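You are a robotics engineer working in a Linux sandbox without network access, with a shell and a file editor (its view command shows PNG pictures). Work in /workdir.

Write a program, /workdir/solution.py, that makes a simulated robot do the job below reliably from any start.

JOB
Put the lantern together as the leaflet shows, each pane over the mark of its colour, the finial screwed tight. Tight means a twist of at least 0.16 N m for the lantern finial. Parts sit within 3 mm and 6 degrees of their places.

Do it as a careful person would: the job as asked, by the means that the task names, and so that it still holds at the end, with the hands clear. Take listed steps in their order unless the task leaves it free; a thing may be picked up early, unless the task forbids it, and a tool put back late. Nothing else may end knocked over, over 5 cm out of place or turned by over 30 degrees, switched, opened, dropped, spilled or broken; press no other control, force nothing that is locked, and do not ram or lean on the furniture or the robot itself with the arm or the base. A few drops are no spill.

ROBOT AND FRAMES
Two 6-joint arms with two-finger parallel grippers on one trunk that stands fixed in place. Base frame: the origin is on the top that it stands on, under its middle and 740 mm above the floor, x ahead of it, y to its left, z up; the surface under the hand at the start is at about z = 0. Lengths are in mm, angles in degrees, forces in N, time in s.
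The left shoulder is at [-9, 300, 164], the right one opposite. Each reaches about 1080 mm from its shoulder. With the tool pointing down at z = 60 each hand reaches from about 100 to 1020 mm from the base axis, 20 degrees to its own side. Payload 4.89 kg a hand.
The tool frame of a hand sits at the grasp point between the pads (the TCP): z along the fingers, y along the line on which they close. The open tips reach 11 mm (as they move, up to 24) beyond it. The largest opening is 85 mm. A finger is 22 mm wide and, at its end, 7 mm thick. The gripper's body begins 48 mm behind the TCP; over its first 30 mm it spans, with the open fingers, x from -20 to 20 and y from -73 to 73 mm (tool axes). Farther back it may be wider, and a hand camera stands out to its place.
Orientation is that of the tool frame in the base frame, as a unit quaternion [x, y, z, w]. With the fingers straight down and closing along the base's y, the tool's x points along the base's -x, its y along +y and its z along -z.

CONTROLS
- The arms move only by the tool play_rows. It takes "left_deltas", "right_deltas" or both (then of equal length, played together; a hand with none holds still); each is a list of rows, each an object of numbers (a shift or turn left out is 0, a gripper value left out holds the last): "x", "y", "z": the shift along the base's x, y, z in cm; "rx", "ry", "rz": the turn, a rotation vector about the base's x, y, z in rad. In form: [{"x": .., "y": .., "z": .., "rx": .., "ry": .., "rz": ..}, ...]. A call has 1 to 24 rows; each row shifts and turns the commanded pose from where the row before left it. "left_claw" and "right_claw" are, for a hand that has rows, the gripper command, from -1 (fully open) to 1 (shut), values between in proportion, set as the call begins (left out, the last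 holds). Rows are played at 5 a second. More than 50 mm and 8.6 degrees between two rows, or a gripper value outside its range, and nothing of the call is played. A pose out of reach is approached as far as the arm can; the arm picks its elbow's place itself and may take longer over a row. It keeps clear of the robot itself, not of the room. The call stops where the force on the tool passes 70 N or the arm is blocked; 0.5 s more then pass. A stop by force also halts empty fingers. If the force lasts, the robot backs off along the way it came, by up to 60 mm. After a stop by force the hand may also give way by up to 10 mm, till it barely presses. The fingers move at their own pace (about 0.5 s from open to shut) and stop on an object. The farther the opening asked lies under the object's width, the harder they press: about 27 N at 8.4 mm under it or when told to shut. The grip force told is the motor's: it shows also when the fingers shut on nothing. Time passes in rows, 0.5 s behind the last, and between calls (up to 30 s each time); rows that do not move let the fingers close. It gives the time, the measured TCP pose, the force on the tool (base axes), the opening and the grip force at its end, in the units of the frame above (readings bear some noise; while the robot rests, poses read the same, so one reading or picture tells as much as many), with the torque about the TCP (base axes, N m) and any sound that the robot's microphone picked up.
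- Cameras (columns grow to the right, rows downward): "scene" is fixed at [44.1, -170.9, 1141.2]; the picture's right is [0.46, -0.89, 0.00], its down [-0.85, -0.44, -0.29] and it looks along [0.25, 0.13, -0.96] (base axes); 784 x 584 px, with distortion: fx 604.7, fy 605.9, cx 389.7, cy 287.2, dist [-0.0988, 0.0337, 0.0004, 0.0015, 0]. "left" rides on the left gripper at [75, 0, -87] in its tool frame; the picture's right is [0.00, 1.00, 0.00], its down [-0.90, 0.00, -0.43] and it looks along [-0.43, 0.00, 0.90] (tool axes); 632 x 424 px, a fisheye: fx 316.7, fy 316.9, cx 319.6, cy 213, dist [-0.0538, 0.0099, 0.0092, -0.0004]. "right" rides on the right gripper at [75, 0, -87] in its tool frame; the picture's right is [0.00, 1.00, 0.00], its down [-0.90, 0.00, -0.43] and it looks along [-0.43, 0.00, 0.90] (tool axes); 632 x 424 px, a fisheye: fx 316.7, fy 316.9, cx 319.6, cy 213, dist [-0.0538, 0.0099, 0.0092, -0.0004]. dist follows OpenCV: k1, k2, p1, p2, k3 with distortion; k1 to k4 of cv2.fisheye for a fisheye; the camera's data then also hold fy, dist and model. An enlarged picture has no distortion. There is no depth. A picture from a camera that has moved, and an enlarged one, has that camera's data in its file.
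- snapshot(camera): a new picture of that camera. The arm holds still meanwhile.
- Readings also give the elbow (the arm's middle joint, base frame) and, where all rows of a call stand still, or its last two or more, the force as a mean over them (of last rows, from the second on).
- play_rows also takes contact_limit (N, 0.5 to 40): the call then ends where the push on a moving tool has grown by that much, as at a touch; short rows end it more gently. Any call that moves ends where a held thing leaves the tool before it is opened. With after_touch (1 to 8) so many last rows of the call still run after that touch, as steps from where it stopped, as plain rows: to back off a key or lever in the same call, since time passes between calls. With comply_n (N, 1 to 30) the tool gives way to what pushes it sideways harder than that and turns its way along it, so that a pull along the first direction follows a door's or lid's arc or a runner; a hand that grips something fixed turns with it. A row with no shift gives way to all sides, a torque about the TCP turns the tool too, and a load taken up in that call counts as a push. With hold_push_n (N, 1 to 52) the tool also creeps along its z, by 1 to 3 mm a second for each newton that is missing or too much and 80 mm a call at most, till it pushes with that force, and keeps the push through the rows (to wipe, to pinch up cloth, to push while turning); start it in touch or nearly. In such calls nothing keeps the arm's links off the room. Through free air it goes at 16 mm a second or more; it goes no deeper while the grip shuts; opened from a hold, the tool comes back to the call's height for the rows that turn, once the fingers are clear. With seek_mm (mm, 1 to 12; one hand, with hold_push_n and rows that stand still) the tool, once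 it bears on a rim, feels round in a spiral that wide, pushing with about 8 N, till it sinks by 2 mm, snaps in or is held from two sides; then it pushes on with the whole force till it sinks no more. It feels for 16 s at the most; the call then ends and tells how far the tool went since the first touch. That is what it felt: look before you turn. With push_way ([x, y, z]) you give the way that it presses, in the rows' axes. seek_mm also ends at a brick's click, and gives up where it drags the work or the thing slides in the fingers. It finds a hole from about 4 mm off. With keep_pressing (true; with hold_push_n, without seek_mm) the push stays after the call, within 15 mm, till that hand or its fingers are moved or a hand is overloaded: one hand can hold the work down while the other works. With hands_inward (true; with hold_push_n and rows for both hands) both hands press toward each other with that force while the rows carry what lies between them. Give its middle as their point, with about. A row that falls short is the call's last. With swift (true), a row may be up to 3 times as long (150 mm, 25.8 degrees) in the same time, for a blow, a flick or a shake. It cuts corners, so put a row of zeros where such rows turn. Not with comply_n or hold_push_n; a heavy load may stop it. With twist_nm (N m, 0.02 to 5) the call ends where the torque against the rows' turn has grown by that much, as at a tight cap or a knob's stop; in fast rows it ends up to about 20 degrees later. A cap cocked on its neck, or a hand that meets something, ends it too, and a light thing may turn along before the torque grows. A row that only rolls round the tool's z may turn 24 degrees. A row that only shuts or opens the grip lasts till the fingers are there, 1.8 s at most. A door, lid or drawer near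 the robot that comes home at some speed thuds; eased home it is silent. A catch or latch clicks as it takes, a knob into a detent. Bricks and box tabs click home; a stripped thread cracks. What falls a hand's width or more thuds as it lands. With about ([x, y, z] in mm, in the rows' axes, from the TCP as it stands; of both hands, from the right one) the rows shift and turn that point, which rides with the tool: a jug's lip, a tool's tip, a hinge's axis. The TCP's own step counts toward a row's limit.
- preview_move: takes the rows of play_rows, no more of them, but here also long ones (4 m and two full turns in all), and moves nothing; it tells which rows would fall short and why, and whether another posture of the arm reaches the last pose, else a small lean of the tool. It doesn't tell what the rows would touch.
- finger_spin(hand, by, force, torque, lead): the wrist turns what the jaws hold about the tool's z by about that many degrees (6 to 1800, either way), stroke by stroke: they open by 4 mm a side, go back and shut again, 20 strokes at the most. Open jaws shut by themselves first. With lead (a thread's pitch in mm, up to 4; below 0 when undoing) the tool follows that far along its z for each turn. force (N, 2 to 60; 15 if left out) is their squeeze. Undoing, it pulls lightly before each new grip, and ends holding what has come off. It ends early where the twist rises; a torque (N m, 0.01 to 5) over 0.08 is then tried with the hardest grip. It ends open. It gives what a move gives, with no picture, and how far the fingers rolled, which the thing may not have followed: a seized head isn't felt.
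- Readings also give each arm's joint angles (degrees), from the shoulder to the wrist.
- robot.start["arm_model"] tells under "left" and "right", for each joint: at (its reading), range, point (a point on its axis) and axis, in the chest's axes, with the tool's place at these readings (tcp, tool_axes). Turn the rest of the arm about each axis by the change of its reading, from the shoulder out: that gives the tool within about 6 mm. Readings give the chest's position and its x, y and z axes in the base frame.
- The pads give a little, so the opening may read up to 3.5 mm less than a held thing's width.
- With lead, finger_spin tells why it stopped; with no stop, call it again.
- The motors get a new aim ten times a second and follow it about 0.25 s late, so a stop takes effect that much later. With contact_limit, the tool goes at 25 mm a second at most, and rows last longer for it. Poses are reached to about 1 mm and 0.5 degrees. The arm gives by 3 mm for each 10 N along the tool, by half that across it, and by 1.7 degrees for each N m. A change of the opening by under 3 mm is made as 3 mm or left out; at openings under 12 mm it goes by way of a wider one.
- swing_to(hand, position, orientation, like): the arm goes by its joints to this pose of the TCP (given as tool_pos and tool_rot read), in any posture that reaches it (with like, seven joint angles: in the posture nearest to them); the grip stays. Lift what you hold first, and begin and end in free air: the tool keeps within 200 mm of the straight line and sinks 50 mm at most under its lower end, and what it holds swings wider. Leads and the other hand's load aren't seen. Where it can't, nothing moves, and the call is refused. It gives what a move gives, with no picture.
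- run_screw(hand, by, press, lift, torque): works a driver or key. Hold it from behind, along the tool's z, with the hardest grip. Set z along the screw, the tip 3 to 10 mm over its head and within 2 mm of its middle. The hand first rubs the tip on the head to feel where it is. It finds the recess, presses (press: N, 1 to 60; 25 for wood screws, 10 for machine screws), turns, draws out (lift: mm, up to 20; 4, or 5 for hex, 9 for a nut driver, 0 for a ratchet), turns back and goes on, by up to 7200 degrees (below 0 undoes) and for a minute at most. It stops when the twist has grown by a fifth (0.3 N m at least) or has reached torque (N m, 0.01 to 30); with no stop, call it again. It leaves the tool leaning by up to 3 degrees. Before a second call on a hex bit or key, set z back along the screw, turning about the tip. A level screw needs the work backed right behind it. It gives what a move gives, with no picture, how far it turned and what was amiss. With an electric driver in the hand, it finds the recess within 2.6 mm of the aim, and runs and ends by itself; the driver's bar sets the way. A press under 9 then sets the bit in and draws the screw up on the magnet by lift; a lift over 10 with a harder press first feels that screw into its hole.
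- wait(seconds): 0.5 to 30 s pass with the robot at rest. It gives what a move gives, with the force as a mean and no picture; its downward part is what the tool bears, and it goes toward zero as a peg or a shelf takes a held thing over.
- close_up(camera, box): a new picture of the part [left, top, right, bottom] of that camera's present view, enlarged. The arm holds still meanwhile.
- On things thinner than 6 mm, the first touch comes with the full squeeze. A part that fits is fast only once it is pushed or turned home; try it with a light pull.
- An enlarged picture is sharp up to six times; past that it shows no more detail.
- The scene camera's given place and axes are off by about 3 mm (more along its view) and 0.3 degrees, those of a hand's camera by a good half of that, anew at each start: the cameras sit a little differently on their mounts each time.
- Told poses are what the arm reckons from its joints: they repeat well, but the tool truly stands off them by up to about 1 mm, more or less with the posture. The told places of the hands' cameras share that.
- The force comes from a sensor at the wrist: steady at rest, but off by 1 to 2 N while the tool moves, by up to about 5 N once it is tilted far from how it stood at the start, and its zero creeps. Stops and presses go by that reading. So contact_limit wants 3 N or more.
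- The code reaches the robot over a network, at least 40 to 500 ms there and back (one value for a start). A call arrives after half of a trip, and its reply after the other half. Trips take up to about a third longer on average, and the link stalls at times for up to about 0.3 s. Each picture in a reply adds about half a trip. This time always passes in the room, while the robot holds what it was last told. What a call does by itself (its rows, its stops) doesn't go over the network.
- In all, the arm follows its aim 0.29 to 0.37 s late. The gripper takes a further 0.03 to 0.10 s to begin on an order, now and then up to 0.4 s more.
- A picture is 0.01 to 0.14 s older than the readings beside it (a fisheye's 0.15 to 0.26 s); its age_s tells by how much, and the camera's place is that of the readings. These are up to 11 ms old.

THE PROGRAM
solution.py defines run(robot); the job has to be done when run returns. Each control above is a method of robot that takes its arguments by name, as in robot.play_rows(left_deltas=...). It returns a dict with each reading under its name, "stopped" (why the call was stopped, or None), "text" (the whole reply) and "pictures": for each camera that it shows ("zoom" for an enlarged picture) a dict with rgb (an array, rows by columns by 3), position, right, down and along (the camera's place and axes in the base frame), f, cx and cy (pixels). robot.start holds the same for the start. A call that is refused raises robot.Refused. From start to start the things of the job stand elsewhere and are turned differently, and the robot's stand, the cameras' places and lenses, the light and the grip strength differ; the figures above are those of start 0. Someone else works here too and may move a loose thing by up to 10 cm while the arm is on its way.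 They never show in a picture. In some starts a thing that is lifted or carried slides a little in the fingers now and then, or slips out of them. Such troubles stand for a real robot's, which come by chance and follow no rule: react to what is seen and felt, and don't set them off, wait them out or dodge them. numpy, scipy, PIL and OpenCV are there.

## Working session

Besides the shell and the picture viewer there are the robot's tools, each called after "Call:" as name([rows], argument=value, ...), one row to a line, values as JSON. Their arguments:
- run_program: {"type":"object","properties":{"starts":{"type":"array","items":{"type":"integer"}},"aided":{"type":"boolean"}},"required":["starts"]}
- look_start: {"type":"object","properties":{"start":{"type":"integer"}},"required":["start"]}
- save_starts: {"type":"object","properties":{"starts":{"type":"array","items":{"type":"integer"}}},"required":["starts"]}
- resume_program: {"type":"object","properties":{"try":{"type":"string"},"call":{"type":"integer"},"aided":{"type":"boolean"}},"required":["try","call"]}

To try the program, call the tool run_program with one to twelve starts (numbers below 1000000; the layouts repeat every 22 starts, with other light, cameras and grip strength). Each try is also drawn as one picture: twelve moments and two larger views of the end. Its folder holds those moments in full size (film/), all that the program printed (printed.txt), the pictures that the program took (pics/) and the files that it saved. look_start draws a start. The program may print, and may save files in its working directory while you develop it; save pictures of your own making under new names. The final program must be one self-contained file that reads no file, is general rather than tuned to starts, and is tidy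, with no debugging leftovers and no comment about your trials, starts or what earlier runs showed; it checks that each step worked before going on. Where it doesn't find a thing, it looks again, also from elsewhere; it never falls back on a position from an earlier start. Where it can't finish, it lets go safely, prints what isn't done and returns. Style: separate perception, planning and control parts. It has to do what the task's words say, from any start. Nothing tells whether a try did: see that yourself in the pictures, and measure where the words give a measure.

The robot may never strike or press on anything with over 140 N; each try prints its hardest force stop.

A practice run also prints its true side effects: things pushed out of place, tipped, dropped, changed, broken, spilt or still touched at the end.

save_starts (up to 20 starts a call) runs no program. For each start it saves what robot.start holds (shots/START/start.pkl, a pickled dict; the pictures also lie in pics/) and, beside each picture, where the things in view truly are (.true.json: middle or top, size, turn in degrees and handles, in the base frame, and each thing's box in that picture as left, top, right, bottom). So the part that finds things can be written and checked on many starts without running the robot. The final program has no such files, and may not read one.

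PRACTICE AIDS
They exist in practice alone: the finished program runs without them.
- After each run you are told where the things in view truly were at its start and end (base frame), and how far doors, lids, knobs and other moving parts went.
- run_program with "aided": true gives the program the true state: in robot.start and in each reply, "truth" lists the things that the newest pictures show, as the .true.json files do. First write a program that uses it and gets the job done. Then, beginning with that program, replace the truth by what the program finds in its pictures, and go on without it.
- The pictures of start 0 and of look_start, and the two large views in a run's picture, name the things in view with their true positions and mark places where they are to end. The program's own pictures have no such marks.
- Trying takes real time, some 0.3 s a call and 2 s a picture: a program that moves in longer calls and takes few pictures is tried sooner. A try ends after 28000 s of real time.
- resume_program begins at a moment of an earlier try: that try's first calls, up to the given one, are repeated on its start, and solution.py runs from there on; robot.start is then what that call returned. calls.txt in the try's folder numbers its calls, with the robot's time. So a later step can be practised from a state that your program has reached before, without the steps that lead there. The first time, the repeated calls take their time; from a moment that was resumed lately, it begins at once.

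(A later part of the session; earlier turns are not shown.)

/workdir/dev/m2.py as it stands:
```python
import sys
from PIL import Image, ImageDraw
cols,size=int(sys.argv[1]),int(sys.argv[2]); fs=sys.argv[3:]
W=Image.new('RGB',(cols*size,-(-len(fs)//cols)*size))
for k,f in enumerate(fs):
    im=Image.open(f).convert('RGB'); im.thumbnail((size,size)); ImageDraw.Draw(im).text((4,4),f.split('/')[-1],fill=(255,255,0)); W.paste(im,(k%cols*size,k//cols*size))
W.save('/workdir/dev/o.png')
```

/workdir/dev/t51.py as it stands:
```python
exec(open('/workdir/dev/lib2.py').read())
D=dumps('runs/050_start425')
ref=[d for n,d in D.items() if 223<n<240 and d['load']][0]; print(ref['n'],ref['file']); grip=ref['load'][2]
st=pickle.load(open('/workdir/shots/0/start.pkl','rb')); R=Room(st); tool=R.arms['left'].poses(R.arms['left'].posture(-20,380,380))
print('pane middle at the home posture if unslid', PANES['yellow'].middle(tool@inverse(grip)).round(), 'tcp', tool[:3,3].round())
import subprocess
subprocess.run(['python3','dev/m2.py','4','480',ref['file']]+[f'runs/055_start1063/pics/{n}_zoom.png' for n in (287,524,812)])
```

Call:
run_program(starts=[1067,1068,1069,1070,1071,1072,1073,1074,1075,1076])

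```text
start 1067: the program ran to its end; ended at 1262 s after 370 calls; force stops 0; side effects: none; picture: runs/057_start1067/film.png
truly, at the start (base frame, mm): lantern frame middle [344.0, 3.0, 58.0], turned 99.0 degrees; lantern pane middle [249.0, -203.0, 58.0], turned -2.0 degrees; lantern pane middle [166.0, 169.0, 58.0], turned 12.0 degrees; lantern roof middle [301.0, 410.0, 61.0], turned -62.0 degrees; lantern pane middle [175.0, 122.0, 58.0], turned 12.0 degrees; lantern pane middle [251.0, -155.0, 58.0], turned -2.0 degrees; lantern candle middle [415.0, -198.0, 36.0], turned -141.0 degrees; lantern pane middle [156.0, 216.0, 58.0], turned 12.0 degrees; lantern pane middle [247.0, -251.0, 58.0], turned -2.0 degrees; lantern pane middle [146.0, 263.0, 58.0], turned 12.0 degrees; candle cup middle [66.0, -254.0, 15.0], turned -52.0 degrees; lantern dome middle [450.0, -387.0, 17.0], turned 103.0 degrees; lantern pane middle [245.0, -299.0, 58.0], turned -2.0 degrees; lantern finial middle [343.0, -281.0, 13.0], turned 17.0 degrees; leaflet middle [579.0, 17.0, 133.0], turned -89.0 degrees
truly, at the end (base frame, mm): lantern frame middle [344.0, 3.0, 58.0], turned 99.0 degrees; lantern pane middle [283.0, -6.0, 70.0], turned 99.0 degrees; lantern pane middle [293.0, 39.0, 70.0], turned 54.0 degrees; lantern roof middle [344.0, 3.0, 168.0], turned -171.0 degrees; lantern pane middle [405.0, 12.0, 70.0], turned -81.0 degrees; lantern pane middle [308.0, -47.0, 70.0], turned -36.0 degrees; lantern candle middle [344.0, 2.0, 65.0], turned -132.0 degrees; lantern pane middle [354.0, -58.0, 70.0], turned 9.0 degrees; lantern pane middle [394.0, -33.0, 70.0], turned 54.0 degrees; lantern pane middle [381.0, 53.0, 70.0], turned -36.0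 degrees; candle cup middle [345.0, 2.0, 39.0], turned -43.0 degrees; lantern dome middle [344.0, 3.0, 199.0], turned 121.0 degrees; lantern pane middle [334.0, 63.0, 70.0], turned 9.0 degrees; lantern finial middle [344.0, 3.0, 235.0], turned 113.0 degrees

start 1068: the program ran to its end; ended at 1329 s after 406 calls; force stops 0; side effects: none; picture: runs/057_start1068/film.png
truly, at the start (base frame, mm): lantern frame middle [235.0, -156.0, 58.0], turned 13.0 degrees; lantern pane middle [279.0, -352.0, 58.0], turned 37.0 degrees; lantern pane middle [136.0, 53.0, 58.0], turned 20.0 degrees; lantern roof middle [270.0, 374.0, 61.0], turned -117.0 degrees; lantern pane middle [152.0, 8.0, 58.0], turned 20.0 degrees; lantern pane middle [250.0, -314.0, 58.0], turned 37.0 degrees; lantern candle middle [75.0, -671.0, 36.0], turned 6.0 degrees; lantern pane middle [119.0, 98.0, 58.0], turned 20.0 degrees; lantern pane middle [308.0, -391.0, 58.0], turned 37.0 degrees; lantern pane middle [103.0, 143.0, 58.0], turned 20.0 degrees; candle cup middle [496.0, -605.0, 15.0], turned -154.0 degrees; lantern dome middle [412.0, -527.0, 17.0], turned -66.0 degrees; lantern pane middle [337.0, -429.0, 58.0], turned 37.0 degrees; lantern finial middle [144.0, -582.0, 13.0], turned -28.0 degrees; leaflet middle [509.0, -173.0, 133.0], turned -84.0 degrees; pane holder middle [293.0, -371.0, 14.0], turned -53.0 degrees
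truly, at the end (base frame, mm): lantern frame middle [234.0, -156.0, 58.0], turned 13.0 degrees; lantern pane middle [248.0, -217.0, 70.0], turned 12.0 degrees; lantern pane middle [267.0, -105.0, 70.0], turned -32.0 degrees; lantern roof middle [234.0, -157.0, 168.0], turned -167.0 degrees; lantern pane middle [220.0, -96.0, 70.0], turned 13.0 degrees; lantern pane middle [287.0, -190.0, 70.0], turned 58.0 degrees; lantern pane middle [294.0, -143.0, 70.0], turned -77.0 degrees; lantern pane middle [200.0, -209.0, 70.0], turned -32.0 degrees; lantern pane middle [181.0, -122.0, 70.0], turned 58.0 degrees; candle cup middle [233.0, -157.0, 39.0], turned -26.0 degrees; lantern dome middle [234.0, -157.0, 199.0], turned 7.0 degrees; lantern pane middle [173.0, -169.0, 70.0], turned 103.0 degrees; lantern finial middle [234.0, -157.0, 235.0], turned -66.0 degrees; leaflet middle [509.0, -173.0, 133.0], turned -84.0 degrees; pane holder middle [294.0, -371.0, 14.0], turned -53.0 degrees
yellow pane: it slipped out of the fingers

start 1069: the program ran to its end; ended at 1290 s after 379 calls; force stops 0; side effects: none; picture: runs/057_start1069/film.png
truly, at the start (base frame, mm): lantern frame middle [257.0, 118.0, 58.0], turned 95.0 degrees; lantern pane middle [230.0, -68.0, 58.0], turned 0.0 degrees; lantern pane middle [302.0, 337.0, 58.0], turned -17.0 degrees; lantern roof middle [300.0, 623.0, 61.0], turned -24.0 degrees; lantern pane middle [288.0, 291.0, 58.0], turned -17.0 degrees; lantern pane middle [231.0, -20.0, 58.0], turned 0.0 degrees; lantern candle middle [373.0, -248.0, 36.0], turned 125.0 degrees; lantern pane middle [316.0, 383.0, 58.0], turned -17.0 degrees; lantern pane middle [230.0, -116.0, 58.0], turned 0.0 degrees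; lantern pane middle [331.0, 428.0, 58.0], turned -17.0 degrees; candle cup middle [175.0, -337.0, 15.0], turned 118.0 degrees; lantern dome middle [256.0, -236.0, 17.0], turned 96.0 degrees; lantern pane middle [230.0, -164.0, 58.0], turned 0.0 degrees; lantern finial middle [75.0, -161.0, 13.0], turned 122.0 degrees; leaflet middle [518.0, 67.0, 133.0], turned -85.0 degrees; pane holder middle [230.0, -92.0, 14.0], turned -90.0 degrees
truly, at the end (base frame, mm): lantern frame middle [257.0, 117.0, 58.0], turned 95.0 degrees; lantern pane middle [318.0, 121.0, 70.0], turned -85.0 degrees; lantern pane middle [209.0, 157.0, 70.0], turned -130.0 degrees; lantern roof middle [256.0, 117.0, 168.0], turned -130.0 degrees; lantern pane middle [194.0, 111.0, 70.0], turned -85.0 degrees; lantern pane middle [216.0, 69.0, 70.0], turned -40.0 degrees; lantern candle middle [257.0, 116.0, 65.0], turned -169.0 degrees; lantern pane middle [261.0, 54.0, 70.0], turned 5.0 degrees; lantern pane middle [304.0, 77.0, 70.0], turned 50.0 degrees; lantern pane middle [297.0, 163.0, 70.0], turned -40.0 degrees; lantern dome middle [256.0, 117.0, 199.0], turned 97.0 degrees; lantern finial middle [256.0, 117.0, 235.0], turned -37.0 degrees; pane holder middle [309.0, 360.0, 14.0], turned -107.0 degrees

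start 1070: the program ran to its end; ended at 1207 s after 357 calls; force stops 0; side effects: none; picture: runs/057_start1070/film.png
truly, at the start (base frame, mm): lantern frame middle [203.0, -9.0, 58.0], turned 1.0 degrees; lantern pane middle [222.0, -212.0, 58.0], turned -19.0 degrees; lantern pane middle [188.0, 168.0, 58.0], turned -22.0 degrees; lantern roof middle [328.0, 397.0, 61.0], turned -94.0 degrees; lantern pane middle [170.0, 124.0, 58.0], turned -22.0 degrees; lantern pane middle [238.0, -167.0, 58.0], turned -19.0 degrees; lantern candle middle [204.0, -411.0, 36.0], turned -81.0 degrees; lantern pane middle [206.0, 213.0, 58.0], turned -22.0 degrees; lantern pane middle [206.0, -257.0, 58.0], turned -19.0 degrees; lantern pane middle [224.0, 257.0, 58.0], turned -22.0 degrees; candle cup middle [337.0, -337.0, 15.0], turned 133.0 degrees; lantern dome middle [527.0, -378.0, 17.0], turned 96.0 degrees; lantern finial middle [422.0, -150.0, 13.0], turned 55.0 degrees; leaflet middle [578.0, -85.0, 133.0], turned -86.0 degrees
truly, at the end (base frame, mm): lantern frame middle [203.0, -9.0, 58.0], turned 1.0 degrees; lantern pane middle [205.0, -71.0, 70.0], turned 1.0 degrees; lantern pane middle [246.0, 36.0, 70.0], turned -44.0 degrees; lantern roof middle [203.0, -9.0, 168.0], turned -179.0 degrees; lantern pane middle [202.0, 54.0, 70.0], turned 1.0 degrees; lantern pane middle [248.0, -51.0, 70.0], turned 46.0 degrees; lantern candle middle [203.0, -8.0, 65.0], turned -79.0 degrees; lantern pane middle [265.0, -6.0, 70.0], turned 91.0 degrees; lantern pane middle [160.0, -54.0, 70.0], turned -44.0 degrees; lantern pane middle [158.0, 35.0, 70.0], turned 46.0 degrees; candle cup middle [203.0, -9.0, 39.0], turned 149.0 degrees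; lantern dome middle [203.0, -10.0, 199.0], turned -170.0 degrees; lantern pane middle [142.0, -11.0, 70.0], turned -89.0 degrees; lantern finial middle [203.0, -9.0, 235.0], turned 42.0 degrees

start 1071: the program ran to its end; ended at 1329 s after 403 calls; force stops 0; side effects: none; picture: runs/057_start1071/film.png
truly, at the start (base frame, mm): lantern frame middle [350.0, -89.0, 58.0], turned -61.0 degrees; lantern pane middle [221.0, -293.0, 58.0], turned 3.0 degrees; lantern pane middle [149.0, -14.0, 58.0], turned 3.0 degrees; lantern roof middle [252.0, 408.0, 61.0], turned -31.0 degrees; lantern pane middle [152.0, -61.0, 58.0], turned 3.0 degrees; lantern pane middle [218.0, -245.0, 58.0], turned 3.0 degrees; lantern candle middle [380.0, -341.0, 36.0], turned 100.0 degrees; lantern pane middle [147.0, 34.0, 58.0], turned 3.0 degrees; lantern pane middle [224.0, -341.0, 58.0], turned 3.0 degrees; lantern pane middle [144.0, 82.0, 58.0], turned 3.0 degrees; candle cup middle [302.0, -551.0, 15.0], turned 111.0 degrees; lantern dome middle [380.0, -253.0, 17.0], turned 11.0 degrees; lantern pane middle [227.0, -389.0, 58.0], turned 3.0 degrees; lantern finial middle [350.0, -487.0, 13.0], turned 172.0 degrees; leaflet middle [584.0, -186.0, 133.0], turned -86.0 degrees
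truly, at the end (base frame, mm): lantern frame middle [350.0, -89.0, 58.0], turned -61.0 degrees; lantern pane middle [297.0, -120.0, 70.0], turned -61.0 degrees; lantern pane middle [410.0, -105.0, 70.0], turned 74.0 degrees; lantern roof middle [350.0, -89.0, 168.0], turned -60.0 degrees; lantern pane middle [404.0, -59.0, 70.0], turned -61.0 degrees; lantern pane middle [333.0, -149.0, 70.0], turned -16.0 degrees; lantern candle middle [351.0, -89.0, 65.0], turned 146.0 degrees; lantern pane middle [321.0, -35.0, 70.0], turned 29.0 degrees; lantern pane middle [291.0, -73.0, 70.0], turned 74.0 degrees; lantern pane middle [368.0, -30.0, 70.0], turned -16.0 degrees; candle cup middle [351.0, -89.0, 39.0], turned 154.0 degrees; lantern dome middle [350.0, -89.0, 199.0], turned 56.0 degrees; lantern pane middle [382.0, -143.0, 70.0], turned 29.0 degrees; lantern finial middle [350.0, -89.0, 235.0], turned -32.0 degrees; leaflet middle [584.0, -186.0, 133.0], turned -86.0 degrees

start 1072: the program ran to its end; ended at 1324 s after 385 calls; force stops 0; side effects: none; picture: runs/057_start1072/film.png
truly, at the start (base frame, mm): lantern frame middle [223.0, 18.0, 58.0], turned -88.0 degrees; lantern pane middle [334.0, -149.0, 58.0], turned -1.0 degrees; lantern pane middle [384.0, 178.0, 58.0], turned -7.0 degrees; lantern roof middle [213.0, 363.0, 61.0], turned 73.0 degrees; lantern pane middle [378.0, 131.0, 58.0], turned -7.0 degrees; lantern pane middle [335.0, -101.0, 58.0], turned -1.0 degrees; lantern candle middle [150.0, -108.0, 36.0], turned 52.0 degrees; lantern pane middle [390.0, 226.0, 58.0], turned -7.0 degrees; lantern pane middle [333.0, -197.0, 58.0], turned -1.0 degrees; lantern pane middle [396.0, 273.0, 58.0], turned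 -7.0 degrees; lantern dome middle [323.0, -572.0, 17.0], turned -174.0 degrees; lantern pane middle [332.0, -245.0, 58.0], turned -1.0 degrees; lantern finial middle [306.0, -428.0, 13.0], turned -59.0 degrees; leaflet middle [641.0, 27.0, 133.0], turned -86.0 degrees; pane holder middle [334.0, -173.0, 14.0], turned -91.0 degrees; pane holder middle [387.0, 202.0, 14.0], turned -97.0 degrees
truly, at the end (base frame, mm): lantern frame middle [223.0, 19.0, 58.0], turned -88.0 degrees; lantern pane middle [161.0, 17.0, 70.0], turned 92.0 degrees; lantern pane middle [177.0, 61.0, 70.0], turned -133.0 degrees; lantern roof middle [223.0, 18.0, 168.0], turned 2.0 degrees; lantern pane middle [285.0, 20.0, 70.0], turned -88.0 degrees; lantern pane middle [181.0, -26.0, 70.0], turned -43.0 degrees; lantern candle middle [223.0, 19.0, 65.0], turned 84.0 degrees; lantern pane middle [220.0, 80.0, 70.0], turned 2.0 degrees; lantern pane middle [268.0, -23.0, 70.0], turned 47.0 degrees; lantern pane middle [265.0, 63.0, 70.0], turned -43.0 degrees; candle cup middle [223.0, 19.0, 39.0], turned 57.0 degrees; lantern dome middle [223.0, 18.0, 199.0], turned -32.0 degrees; lantern pane middle [225.0, -43.0, 70.0], turned 2.0 degrees; lantern finial middle [223.0, 18.0, 235.0], turned 179.0 degrees; pane holder middle [387.0, 202.0, 14.0], turned -97.0 degrees
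green pane: it slipped out of the fingers

start 1073: the program ran to its end; ended at 1232 s after 389 calls; force stops 0; side effects: none; picture: runs/057_start1073/film.png
truly, at the start (base frame, mm): lantern frame middle [356.0, 42.0, 58.0], turned -104.0 degrees; lantern pane middle [169.0, -168.0, 58.0], turned 33.0 degrees; lantern pane middle [267.0, 260.0, 58.0], turned -20.0 degrees; lantern roof middle [360.0, 551.0, 61.0], turned -178.0 degrees; lantern pane middle [251.0, 215.0, 58.0], turned -20.0 degrees; lantern pane middle [143.0, -128.0, 58.0], turned 33.0 degrees; lantern candle middle [327.0, -257.0, 36.0], turned -23.0 degrees; lantern pane middle [283.0, 305.0, 58.0], turned -20.0 degrees; lantern pane middle [195.0, -209.0, 58.0], turned 33.0 degrees; lantern pane middle [299.0, 350.0, 58.0], turned -20.0 degrees; candle cup middle [196.0, -355.0, 15.0], turned 158.0 degrees; lantern dome middle [355.0, -461.0, 17.0], turned 172.0 degrees; lantern pane middle [221.0, -249.0, 58.0], turned 33.0 degrees; lantern finial middle [334.0, -345.0, 13.0], turned -37.0 degrees; leaflet middle [574.0, -59.0, 133.0], turned -92.0 degrees; pane holder middle [275.0, 283.0, 14.0], turned -110.0 degrees
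truly, at the end (base frame, mm): lantern frame middle [355.0, 42.0, 58.0], turned -104.0 degrees; lantern pane middle [295.0, 58.0, 70.0], turned 76.0 degrees; lantern pane middle [387.0, -11.0, 70.0], turned 31.0 degrees; lantern roof middle [355.0, 42.0, 168.0], turned 76.0 degrees; lantern pane middle [415.0, 27.0, 70.0], turned -104.0 degrees; lantern pane middle [407.0, 74.0, 70.0], turned 121.0 degrees; lantern candle middle [355.0, 43.0, 65.0], turned 8.0 degrees; lantern pane middle [341.0, -18.0, 70.0], turned -14.0 degrees; lantern pane middle [322.0, 96.0, 70.0], turned 31.0 degrees; lantern pane middle [302.0, 9.0, 70.0], turned -59.0 degrees; candle cup middle [355.0, 42.0, 39.0], turned 172.0 degrees; lantern dome middle [355.0, 42.0, 199.0], turned -145.0 degrees; lantern pane middle [370.0, 103.0, 70.0], turned 166.0 degrees; lantern finial middle [355.0, 42.0, 235.0], turned 34.0 degrees; pane holder middle [275.0, 283.0, 14.0], turned -110.0 degrees

start 1074: the program ran to its end; ended at 1146 s after 354 calls; force stops 0; side effects: none; picture: runs/057_start1074/film.png
truly, at the start (base frame, mm): lantern frame middle [324.0, -61.0, 58.0], turned 23.0 degrees; lantern pane middle [264.0, -255.0, 58.0], turned 8.0 degrees; lantern pane middle [369.0, 146.0, 58.0], turned -29.0 degrees; lantern roof middle [318.0, 424.0, 61.0], turned 76.0 degrees; lantern pane middle [346.0, 104.0, 58.0], turned -29.0 degrees; lantern pane middle [257.0, -207.0, 58.0], turned 8.0 degrees; lantern candle middle [279.0, -425.0, 36.0], turned -174.0 degrees; lantern pane middle [392.0, 188.0, 58.0], turned -29.0 degrees; lantern pane middle [271.0, -302.0, 58.0], turned 8.0 degrees; lantern pane middle [416.0, 230.0, 58.0], turned -29.0 degrees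; candle cup middle [416.0, -220.0, 15.0], turned -97.0 degrees; lantern dome middle [232.0, -557.0, 17.0], turned -168.0 degrees; lantern pane middle [277.0, -350.0, 58.0], turned 8.0 degrees; leaflet middle [596.0, -155.0, 133.0], turned -86.0 degrees; pane holder middle [381.0, 167.0, 14.0], turned -119.0 degrees
truly, at the end (base frame, mm): lantern frame middle [324.0, -61.0, 58.0], turned 24.0 degrees; lantern pane middle [348.0, -117.0, 70.0], turned 24.0 degrees; lantern pane middle [347.0, -3.0, 70.0], turned -21.0 degrees; lantern roof middle [324.0, -61.0, 168.0], turned -21.0 degrees; lantern pane middle [299.0, -4.0, 70.0], turned 24.0 degrees; lantern pane middle [381.0, -83.0, 70.0], turned 69.0 degrees; lantern candle middle [324.0, -62.0, 65.0], turned 178.0 degrees; lantern pane middle [380.0, -37.0, 70.0], turned -66.0 degrees; lantern pane middle [301.0, -120.0, 70.0], turned -21.0 degrees; lantern pane middle [265.0, -39.0, 70.0], turned -112.0 degrees; candle cup middle [323.0, -62.0, 39.0], turned -45.0 degrees; lantern dome middle [323.0, -61.0, 199.0], turned -131.0 degrees; lantern pane middle [267.0, -87.0, 70.0], turned -66.0 degrees; lantern finial middle [324.0, -61.0, 235.0], turned -34.0 degrees; leaflet middle [596.0, -155.0, 133.0], turned -86.0 degrees; pane holder middle [267.0, -279.0, 14.0], turned -82.0 degrees

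start 1075: the program ran to its end; ended at 1191 s after 341 calls; force stops 0; side effects: none; picture: runs/057_start1075/film.png
truly, at the start (base frame, mm): lantern frame middle [336.0, 207.0, 58.0], turned -109.0 degrees; lantern pane middle [173.0, -16.0, 58.0], turned -34.0 degrees; lantern pane middle [387.0, 399.0, 58.0], turned 37.0 degrees; lantern roof middle [220.0, 687.0, 61.0], turned -71.0 degrees; lantern pane middle [416.0, 360.0, 58.0], turned 37.0 degrees; lantern pane middle [200.0, 24.0, 58.0], turned -34.0 degrees; lantern candle middle [360.0, 22.0, 36.0], turned -94.0 degrees; lantern pane middle [359.0, 437.0, 58.0], turned 37.0 degrees; lantern pane middle [147.0, -56.0, 58.0], turned -34.0 degrees; lantern pane middle [330.0, 475.0, 58.0], turned 37.0 degrees; candle cup middle [375.0, -86.0, 15.0], turned 26.0 degrees; lantern dome middle [312.0, -192.0, 17.0], turned 53.0 degrees; lantern pane middle [120.0, -96.0, 58.0], turned -34.0 degrees; lantern finial middle [267.0, -297.0, 13.0], turned -33.0 degrees; leaflet middle [613.0, 167.0, 133.0], turned -84.0 degrees; pane holder middle [373.0, 418.0, 14.0], turned -53.0 degrees
truly, at the end (base frame, mm): lantern frame middle [336.0, 207.0, 58.0], turned -109.0 degrees; lantern pane middle [395.0, 187.0, 70.0], turned 71.0 degrees; lantern pane middle [310.0, 263.0, 70.0], turned 26.0 degrees; lantern roof middle [336.0, 207.0, 168.0], turned -153.0 degrees; lantern pane middle [277.0, 227.0, 70.0], turned 71.0 degrees; lantern pane middle [392.0, 233.0, 70.0], turned -64.0 degrees; lantern candle middle [336.0, 207.0, 65.0], turned -68.0 degrees; lantern pane middle [317.0, 149.0, 70.0], turned -19.0 degrees; lantern pane middle [281.0, 180.0, 70.0], turned -64.0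 degrees; candle cup middle [336.0, 207.0, 39.0], turned 52.0 degrees; lantern dome middle [336.0, 207.0, 199.0], turned 83.0 degrees; lantern pane middle [357.0, 266.0, 70.0], turned -19.0 degrees; lantern finial middle [336.0, 207.0, 235.0], turned -27.0 degrees; pane holder middle [373.0, 418.0, 14.0], turned -53.0 degrees; leaflet middle [613.0, 167.0, 133.0], turned -84.0 degrees

start 1076: the program ran to its end; ended at 1272 s after 361 calls; force stops 0; side effects: none; picture: runs/057_start1076/film.png
truly, at the start (base frame, mm): lantern frame middle [238.0, 114.0, 58.0], turned 76.0 degrees; lantern pane middle [307.0, -137.0, 58.0], turned 18.0 degrees; lantern pane middle [256.0, 328.0, 58.0], turned 14.0 degrees; lantern roof middle [311.0, 629.0, 61.0], turned -99.0 degrees; lantern pane middle [267.0, 281.0, 58.0], turned 14.0 degrees; lantern pane middle [292.0, -91.0, 58.0], turned 18.0 degrees; lantern candle middle [185.0, -287.0, 36.0], turned -93.0 degrees; lantern pane middle [245.0, 375.0, 58.0], turned 14.0 degrees; lantern pane middle [322.0, -182.0, 58.0], turned 18.0 degrees; lantern pane middle [233.0, 421.0, 58.0], turned 14.0 degrees; candle cup middle [106.0, -255.0, 15.0], turned -161.0 degrees; lantern dome middle [274.0, -377.0, 17.0], turned 142.0 degrees; lantern pane middle [337.0, -228.0, 58.0], turned 18.0 degrees; lantern finial middle [450.0, -117.0, 13.0], turned 177.0 degrees; leaflet middle [625.0, 198.0, 133.0], turned -97.0 degrees; pane holder middle [315.0, -160.0, 14.0], turned -72.0 degrees
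truly, at the end (base frame, mm): lantern frame middle [238.0, 114.0, 58.0], turned 76.0 degrees; lantern pane middle [298.0, 98.0, 70.0], turned 76.0 degrees; lantern pane middle [207.0, 168.0, 70.0], turned 31.0 degrees; lantern roof middle [238.0, 114.0, 168.0], turned 121.0 degrees; lantern pane middle [178.0, 130.0, 70.0], turned 76.0 degrees; lantern pane middle [184.0, 83.0, 70.0], turned 121.0 degrees; lantern candle middle [238.0, 114.0, 65.0], turned -32.0 degrees; lantern pane middle [254.0, 173.0, 70.0], turned -14.0 degrees; lantern pane middle [270.0, 60.0, 70.0], turned 31.0 degrees; lantern pane middle [291.0, 144.0, 70.0], turned -59.0 degrees; candle cup middle [238.0, 114.0, 39.0], turned -122.0 degrees; lantern dome middle [238.0, 114.0, 199.0], turned 157.0 degrees; lantern pane middle [223.0, 53.0, 70.0], turned -14.0 degrees; lantern finial middle [238.0, 114.0, 235.0], turned 109.0 degrees; leaflet middle [625.0, 198.0, 133.0], turned -97.0 degrees; pane holder middle [250.0, 351.0, 14.0], turned -76.0 degrees
```

```bash
cd /workdir && cp solution.py final_057.py && rm -rf src_057 && cp -r src src_057 && cat dev/t48.py && for s in $(seq 1067 1076); do echo "== $s"; cat runs/057_start$s/printed.txt; done; ls runs/057_start1068
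```

```text
exec(open('/workdir/dev/lib.py').read())
F={1045:(344,3),1046:(235,-156),1047:(257,118),1048:(203,-9),1049:(351,-89),1050:(223,18),1051:(356,42),1052:(324,-61),1053:(336,207),1054:(238,112)}
out=[]; K=int(sys.argv[1])
for s,(x,y) in F.items():
    hits=[]
    for f in sorted(glob.glob(f'/workdir/runs/052_start{s}/pics/*_zoom.json'),key=lambda f:int(f.split('/')[-1].split('_')[0])):
        p=json.load(open(f)); p['rgb']=np.zeros(Image.open(f[:-5]+'.png').size[::-1]+(3,)); c=Camera(p); q=np.array([x,y,58.])
        off=np.linalg.norm(c.project(q)-c.size/2)/c.scale(q); span=c.size[0]/c.scale(q)
        if off<50 and 200<span<290 and c.eye[2]<360: hits.append(f[:-5]+'.png')
    out.append(hits[-K]); print(s,len(hits),hits[-K][-14:])
W=Image.new('RGB',(5*400,2*400))
from PIL import ImageDraw
for k,(s,f) in enumerate(zip(F,out)):
    im=Image.open(f).convert('RGB').resize((400,400)); ImageDraw.Draw(im).text((4,4),str(s),fill=(255,255,0)); W.paste(im,(k%5*400,k//5*400))
W.save('/workdir/dev/o.png')
== 1067
== 1068
yellow pane: it slipped out of the fingers
== 1069
== 1070
== 1071
== 1072
green pane: it slipped out of the fingers
== 1073
== 1074
== 1075
== 1076
calls.txt
film
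film.png
pics
printed.txt
solution.py
```

```bash
cd /workdir && sed -e 's/^F=.*/F={1067:(344,3),1068:(235,-156),1069:(257,118),1070:(203,-9),1071:(350,-89),1072:(223,18),1073:(356,42),1074:(324,-61),1075:(336,207),1076:(238,114)}/' -e 's/052_start/057_start/' dev/t48.py > dev/t51.py && python dev/t51.py 3
```

```text
1067 18 s/322_zoom.png
1068 18 s/342_zoom.png
1069 18 s/317_zoom.png
1070 18 s/310_zoom.png
1071 18 s/337_zoom.png
1072 18 s/333_zoom.png
1073 18 s/339_zoom.png
1074 18 s/303_zoom.png
1075 18 s/291_zoom.png
1076 17 s/291_zoom.png
```

View /workdir/dev/o.png

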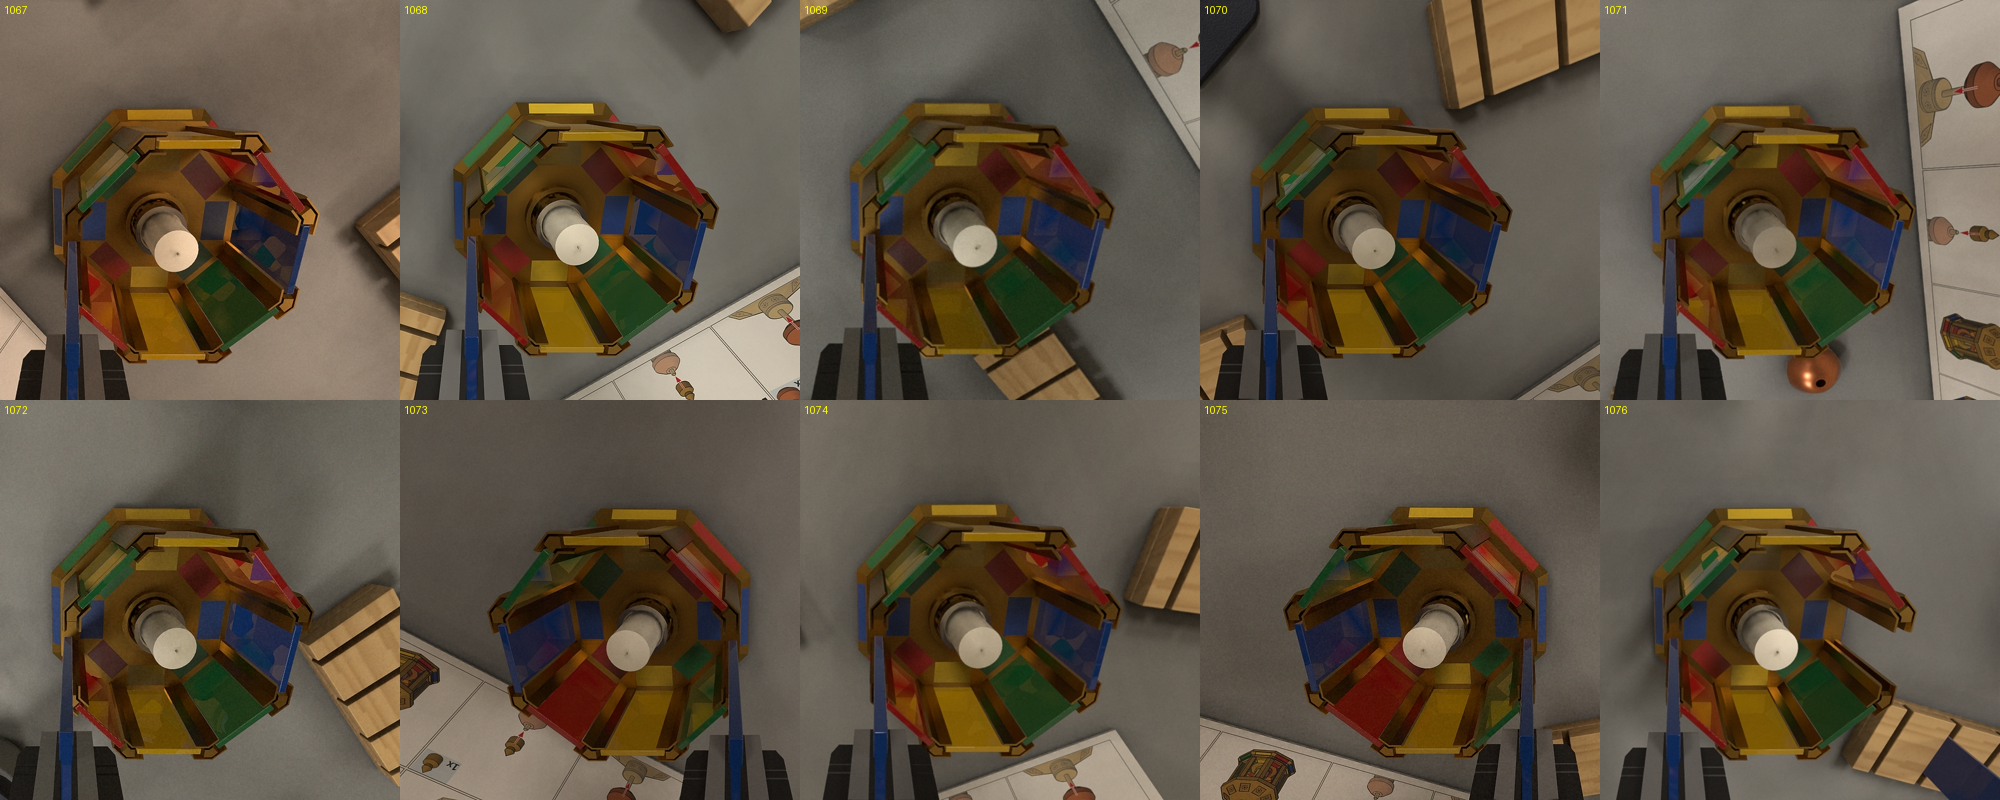

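```bash
cd /workdir && python dev/t51.py 1 && for s in 1067 1068 1072; do echo "== $s"; tail -n 14 runs/057_start$s/calls.txt | cut -c1-260; done; grep -n "finger_spin" -B25 -A30 src/h_control.py | sed -n 1,140p
```

```text
1067 18 s/348_zoom.png
1068 18 s/381_zoom.png
1069 18 s/342_zoom.png
1070 18 s/337_zoom.png
1071 18 s/364_zoom.png
1072 18 s/359_zoom.png
1073 18 s/365_zoom.png
1074 18 s/330_zoom.png
1075 18 s/316_zoom.png
1076 17 s/340_zoom.png
== 1067
357 1066.0 s close_up
358 1067.9 s play_rows
359 1071.7 s play_rows
360 1076.0 s play_rows
361 1079.9 s play_rows
362 1142.5 s finger_spin
363 1206.7 s finger_spin
364 1243.3 s finger_spin
365 1245.1 s play_rows
366 1247.4 s play_rows
367 1247.7 s close_up
368 1252.2 s play_rows
369 1255.9 s play_rows
370 1261.4 s play_rows
== 1068
393 1125.2 s play_rows
394 1128.8 s play_rows
395 1132.8 s play_rows
396 1136.1 s play_rows
397 1189.7 s finger_spin
398 1253.4 s finger_spin
399 1308.6 s finger_spin
400 1310.2 s play_rows
401 1312.4 s play_rows
402 1312.5 s close_up
403 1318.2 s play_rows
404 1321.6 s play_rows
405 1324.8 s play_rows
406 1328.7 s play_rows
== 1072
372 1127.4 s close_up
373 1129.3 s play_rows
374 1133.0 s play_rows
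375 1137.3 s play_rows
376 1141.0 s play_rows
377 1204.5 s finger_spin
378 1268.6 s finger_spin
379 1306.4 s finger_spin
380 1308.1 s play_rows
381 1310.3 s play_rows
382 1310.6 s close_up
383 1314.8 s play_rows
384 1318.3 s play_rows
385 1323.7 s play_rows
46-            now = self.pose(side)
47-            batch = np.concatenate([now[None], blend(now, batch[0], 48.0, 8.4), batch[1:]])
48-            shifts = np.diff(batch[:, :3, 3], axis=0) / 10
49-            turns = Rotation.from_matrix(batch[1:, :3, :3] @ np.swapaxes(batch[:-1, :3, :3], 1, 2)).as_rotvec()
50-            rows = [dict(zip(("x", "y", "z", "rx", "ry", "rz"), map(float, row))) for row in np.hstack([shifts, turns])]
51-            if stopped := self._play(side, (rows + [{}, {}])[:24], opening, **options):
52-                return stopped
53-        return None
54-
55-    def move(self, side, goal, step=20.0, **options):
56-        return self.follow(side, blend(self.pose(side), goal, step), **options)
57-
58-    def swing(self, side, pose, joints):
59-        """Goes to a pose by the joints, into the posture nearest to the given one."""
60-        orientation = Rotation.from_matrix(pose[:3, :3]).as_quat()
61-        self.reading = self.robot.swing_to(hand=side, position=pose[:3, 3].tolist(), orientation=orientation.tolist(),
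62-                                           like=np.insert(joints, 2, 0.0).tolist())
63-        return self.reading["stopped"]
64-
65-    def grip(self, side, opening):
66-        self._play(side, [{}] * 4, opening)
67-        return self.opening(side)
68-
69-    def spin(self, side, degrees, torque):
70-        """Screws in what is between the fingers, and lets go of it; tells whether the torque was reached."""
71:        self.reading = self.robot.finger_spin(hand=side, by=degrees, force=15, torque=torque, lead=THREAD_PITCH)
72-        return "torque asked" in (self.reading["stopped"] or "")
73-
74-
75-class Mover:
76-    """Moves the arms along planned ways, and notices when a held part is lost."""
77-
78-    def __init__(self, hands, room):
79-        self.hands, self.room = hands, room
80-
81-    def planner(self):
82-        return Planner(self.room, {side: self.hands.joints(side) for side in SIDES})
83-
84-    def check(self, stopped=None):
85-        load = self.room.load
86-        if load and self.hands.opening(load.side) < max(EMPTY_OPENING, load.width - 8):
87-            if (opening := self.hands.grip(load.side, 0)) > EMPTY_OPENING:
88-                self.room.catch(opening)
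89-                raise Setback("it slid down in the fingers")
90-            self.room.let_go(self.hands.pose(load.side) @ inverse(load.grip))
91-            self.room.lose(load.thing)
92-            raise Setback("it slipped out of the fingers")
93-        if stopped:
94-            raise Setback(stopped)
95-
96-    def try_to_go(self, side, goal, onward=(), opening=None):
97-        """Brings an arm into a posture, with the other arm clear of the onward ones too; tells whether it got there."""
98-        if opening is not None:
99-            self.room.hands[side] = hand_balls(opening)
100-        journey = self.planner().journey(side, goal, onward)
101-        if journey is None:
```

View /workdir/dev/o.png

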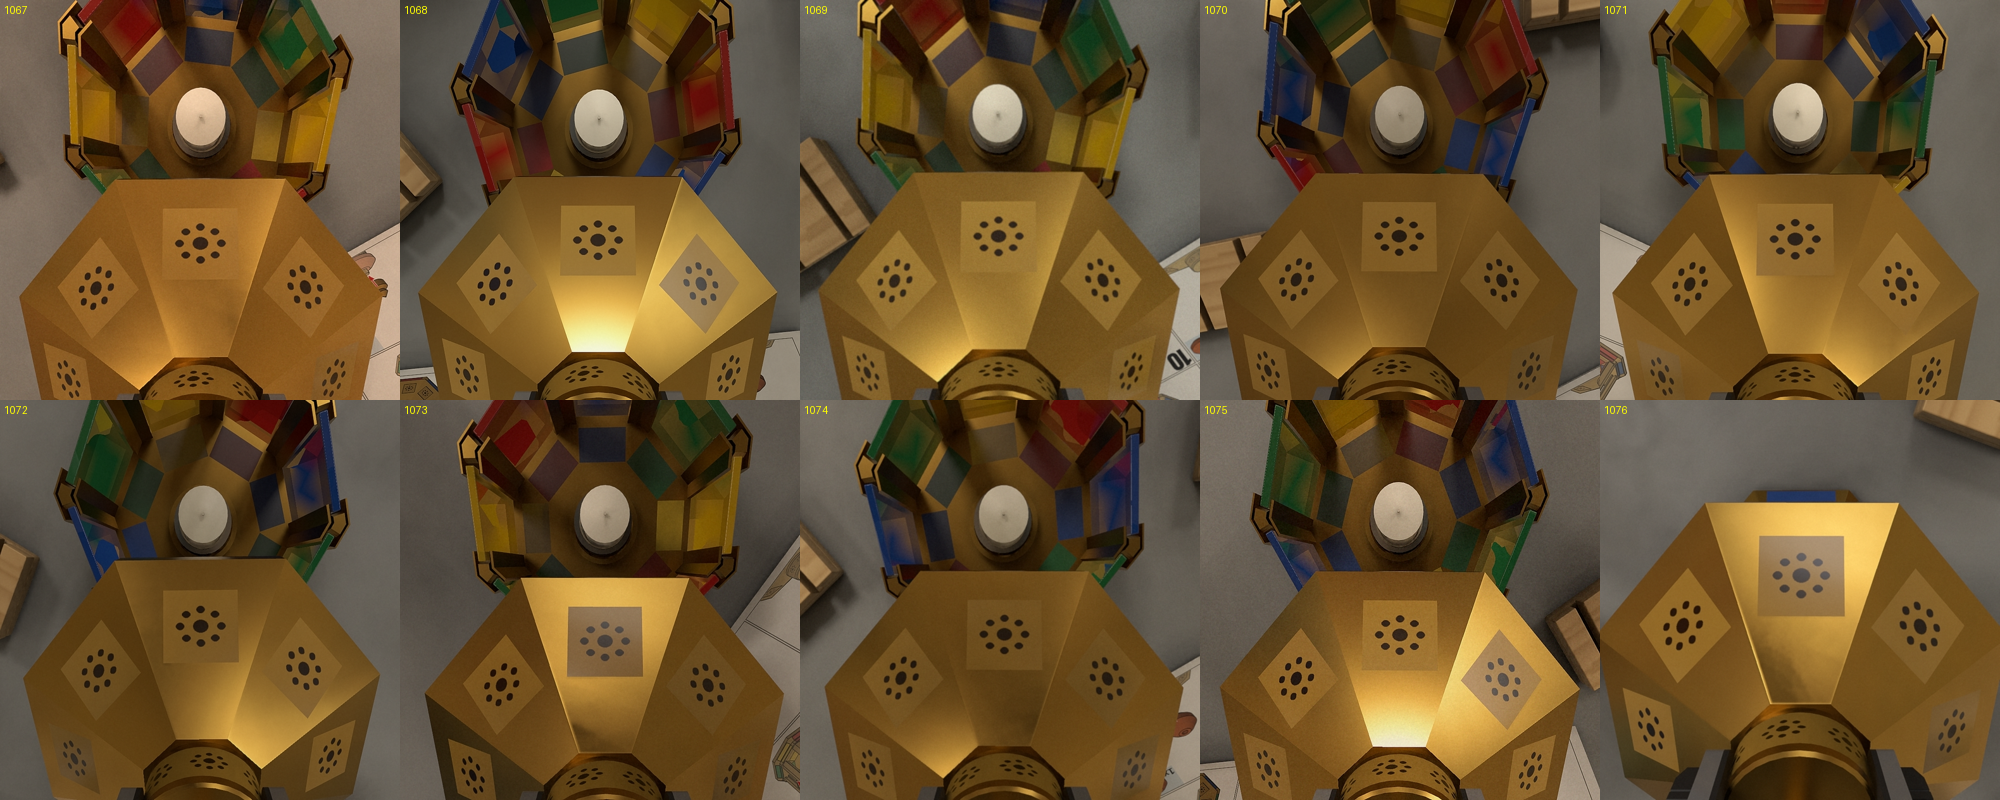

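View /workdir/runs/057_start1068/film.png

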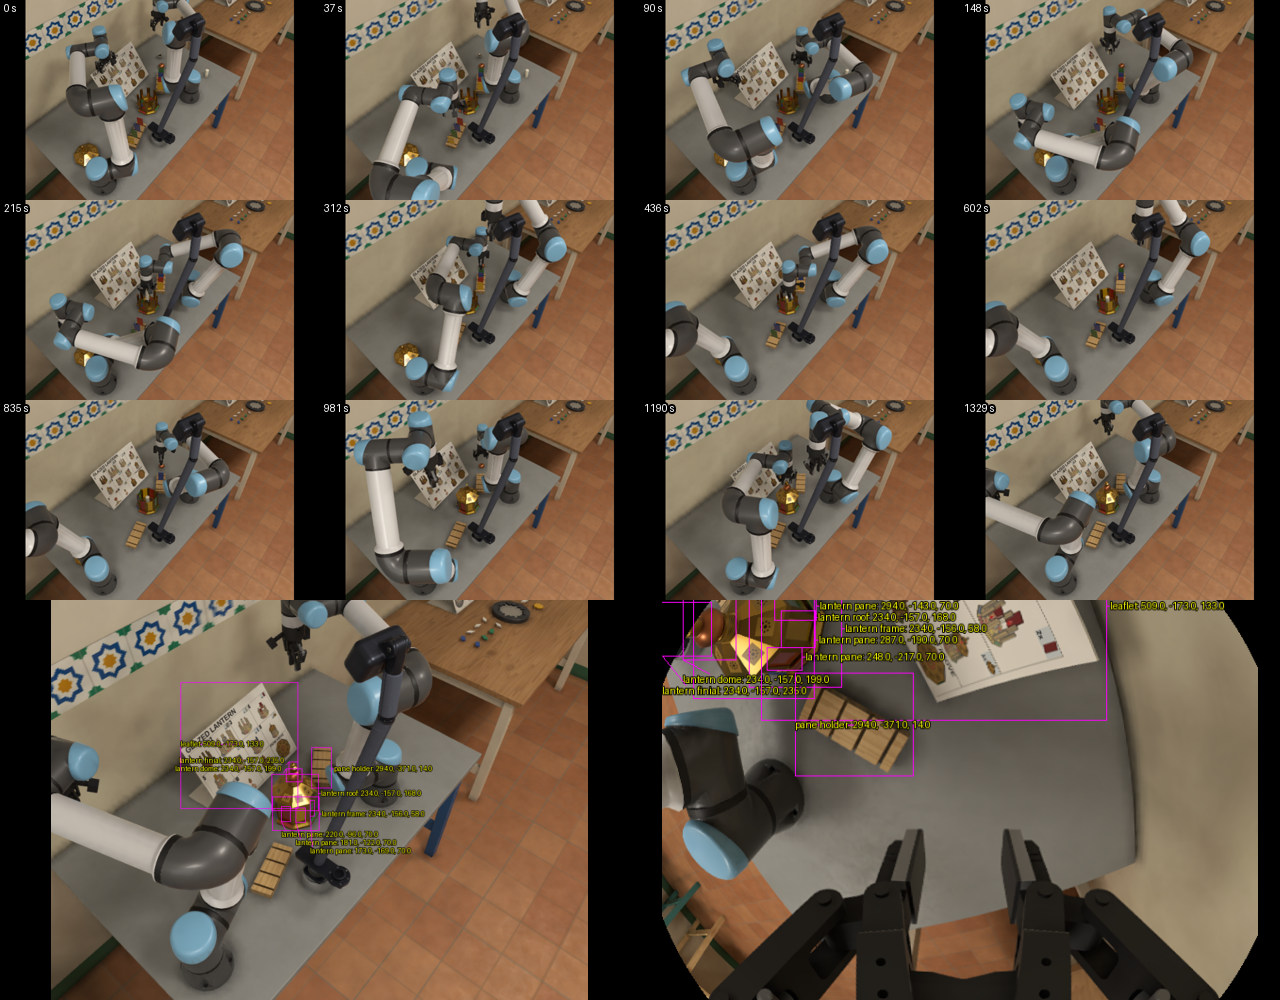

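```bash
cd /workdir && grep -n "#" solution.py | cut -c1-170 | head -80; grep -n "print(" solution.py; sed -n 1,30p solution.py; cat src/i_job.py | sed -n 1,400p | wc -l
```

```text
19:# ============================================================================ geometry
247:# ============================================================================ the parts
249:PANE_COLOURS = ("red", "yellow", "green", "blue")    # the leaflet's order
250:MARK_COLOURS = ("green", "blue", "red", "yellow") * 2    # anticlockwise from the frame's x axis
258:    size: tuple    # width, height
260:    paint: dict    # colour: points that show it
262:    core: Solids = field(default_factory=Solids)    # what hides its own edges
263:    period: float = 0.0    # the turn about z after which it looks the same; 0 for turned parts
264:    rests: tuple = ((0, 0),)    # its pitch and its spin where it rests by itself, the usual way first
265:    tumbles: tuple = tuple((pitch, 0) for pitch in range(0, 181, 18))    # the same after a fall, against things
266:    blur: float = 0.35    # how far off its edges may show
267:    tint: float = np.inf    # how far below its top it shows its colour from above
384:    pinch: float    # the height at which the pads take it
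385:    width: float    # its width there
386:    base: Kind    # what it is fitted to
387:    seat: float    # its height on that
388:    guide: float    # how far above that it enters its guide
389:    tilt: float    # how far the hand may lean when fitting it
390:    slant: float = 50.0    # how far it may lean elsewhere
416:    carrier: "Thing" = None    # the frame or the rack that it is in
417:    votes: collections.Counter = field(default_factory=collections.Counter)    # for a pane, what it has looked like
434:# ============================================================================ perception: pictures
566:# ============================================================================ perception: fitting the parts' shapes
625:    support: float    # the share of the edges in sight that the picture bears out
626:    paint: float    # how well the colours agree
627:    share: float    # the share of the edges that is in sight
754:# The colour and the size of the patch by which a kind is noticed, how far off its middle that may lie,
755:# and the support that tells it from anything else.
801:# ============================================================================ perception: finding and measuring
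815:        self.corrections = {}    # from where a camera is told to be to where it is
887:            return replace(fit, paint=1.0)    # the edges tell that it has stayed, even if glare hides its colours
915:        swing = 0.3 if kind is DOME else 3.0    # a ball's swing does not show
918:        turned += [pose @ turn("z", rolled) for rolled in (-5, 5, -10, 10, -15, 15) if kind is ROOF]    # round neck
930:# ============================================================================ planning: the arms
1023:    # Shares of the upper arm and forearm, mm inward, mm along the wrist link, radius, berth given to things.
1039:# ============================================================================ planning: ways through the room
1044:BASE_BERTH = 99.0    # that an arm gives to the axis of the other one's base
1069:    doubts: int = 0    # how often it has seemed to sit askew in the fingers
1070:    slack: float = 0.0    # it may hang that much higher than the grip tells
1084:    SHOULDER, UPPER_ARM, FOREARM = 5, 12, 23    # where these end among an arm's balls
1089:        self.hands = dict.fromkeys(SIDES, hand_balls(FULL_OPENING))    # with what they carry
1091:        self.lost_at = None    # where a part was last known to be
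1092:        self.failures = collections.defaultdict(list)    # for each arm, postures that did not get a part home
1093:        self.wall = NEAREST_WALL    # how far ahead the room is known to be free
1094:        self.table = None    # the part of it that things were seen to stand on, once the tall ones are known
1267:# ============================================================================ planning: grips and moves
1269:GRIP_TILTS = (0, 15, 30, 40, 45, 50, 60, 75, 90, 105, 120, 135, 180)    # of the hand against the part's axis
1272:NARROW_LEEWAY, WIDE_LEEWAY = 9.0, 26.0    # how much wider than a part the fingers open: at least, and at most
1289:        corner = turn("z", -90) @ shift(3.5, 0, 75)    # of the finger tips: a little beyond the pane's far face
1416:        hand[:, 2] -= 4 * by_edges(kind, grip)    # there the tips may touch what the pane lies on
1493:        elif on_end:    # the last resort for a pane, which may topple from there
1565:# ============================================================================ control
1567:REAR_PAN = 45.0    # from there on the shoulder is behind its own base, where nothing stands
1568:FOLDED = (-45, 65, 20, 90, 0)    # the other joints, with the hand high over the base
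1569:LIGHT_PUSH, FIRM_PUSH = 5.0, 12.0    # N
1570:EMPTY_OPENING = 1.0    # the most that shut fingers read with nothing between them
1746:# ============================================================================ the job: looking about
1750:# Out and up, and how far the wrist is pitched, swung and rolled; none of them turns the shoulder.
1888:# ============================================================================ the job: fitting the parts
1890:ATTEMPTS = 30    # moves and setbacks for one part
1892:SOCKET_PLAY = 6.0    # of the shut fingers in the frame's socket
1893:BESIDE_SLOT = 8.0    # from the middle of a slot, where a pane meets the top of the rack
1894:MOST_SLIDE = 23.0    # of a part between the pads
2038:        for seek_another in (False, True, False, True):    # what was seen may only look like one
2106:                self.room.lose(thing)    # it may have toppled
1995:                print(f"{kind.name}: {setback}")
2144:        print(f"Stopped: {trouble!r}. Not fitted: {', '.join(kind.name for kind in to_do)}.")
"""Assemble the glazed lantern: cup, candle, eight panes, roof, dome and finial.

Lengths are in mm, angles in degrees; a pose is a 4 x 4 matrix in the base frame.
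"""
import collections
import contextlib
import functools
import itertools
import operator
from dataclasses import dataclass, field, replace

import cv2
import numpy as np
from scipy import ndimage
from scipy.spatial import Delaunay
from scipy.spatial.transform import Rotation


# ============================================================================ geometry

UP = np.array([0.0, 0.0, 1.0])


def unit(v):
    v = np.asarray(v, float)
    return v / np.maximum(np.linalg.norm(v, axis=-1, keepdims=True), 1e-9)


def shift(x=0.0, y=0.0, z=0.0):
    pose = np.eye(4)
400
```

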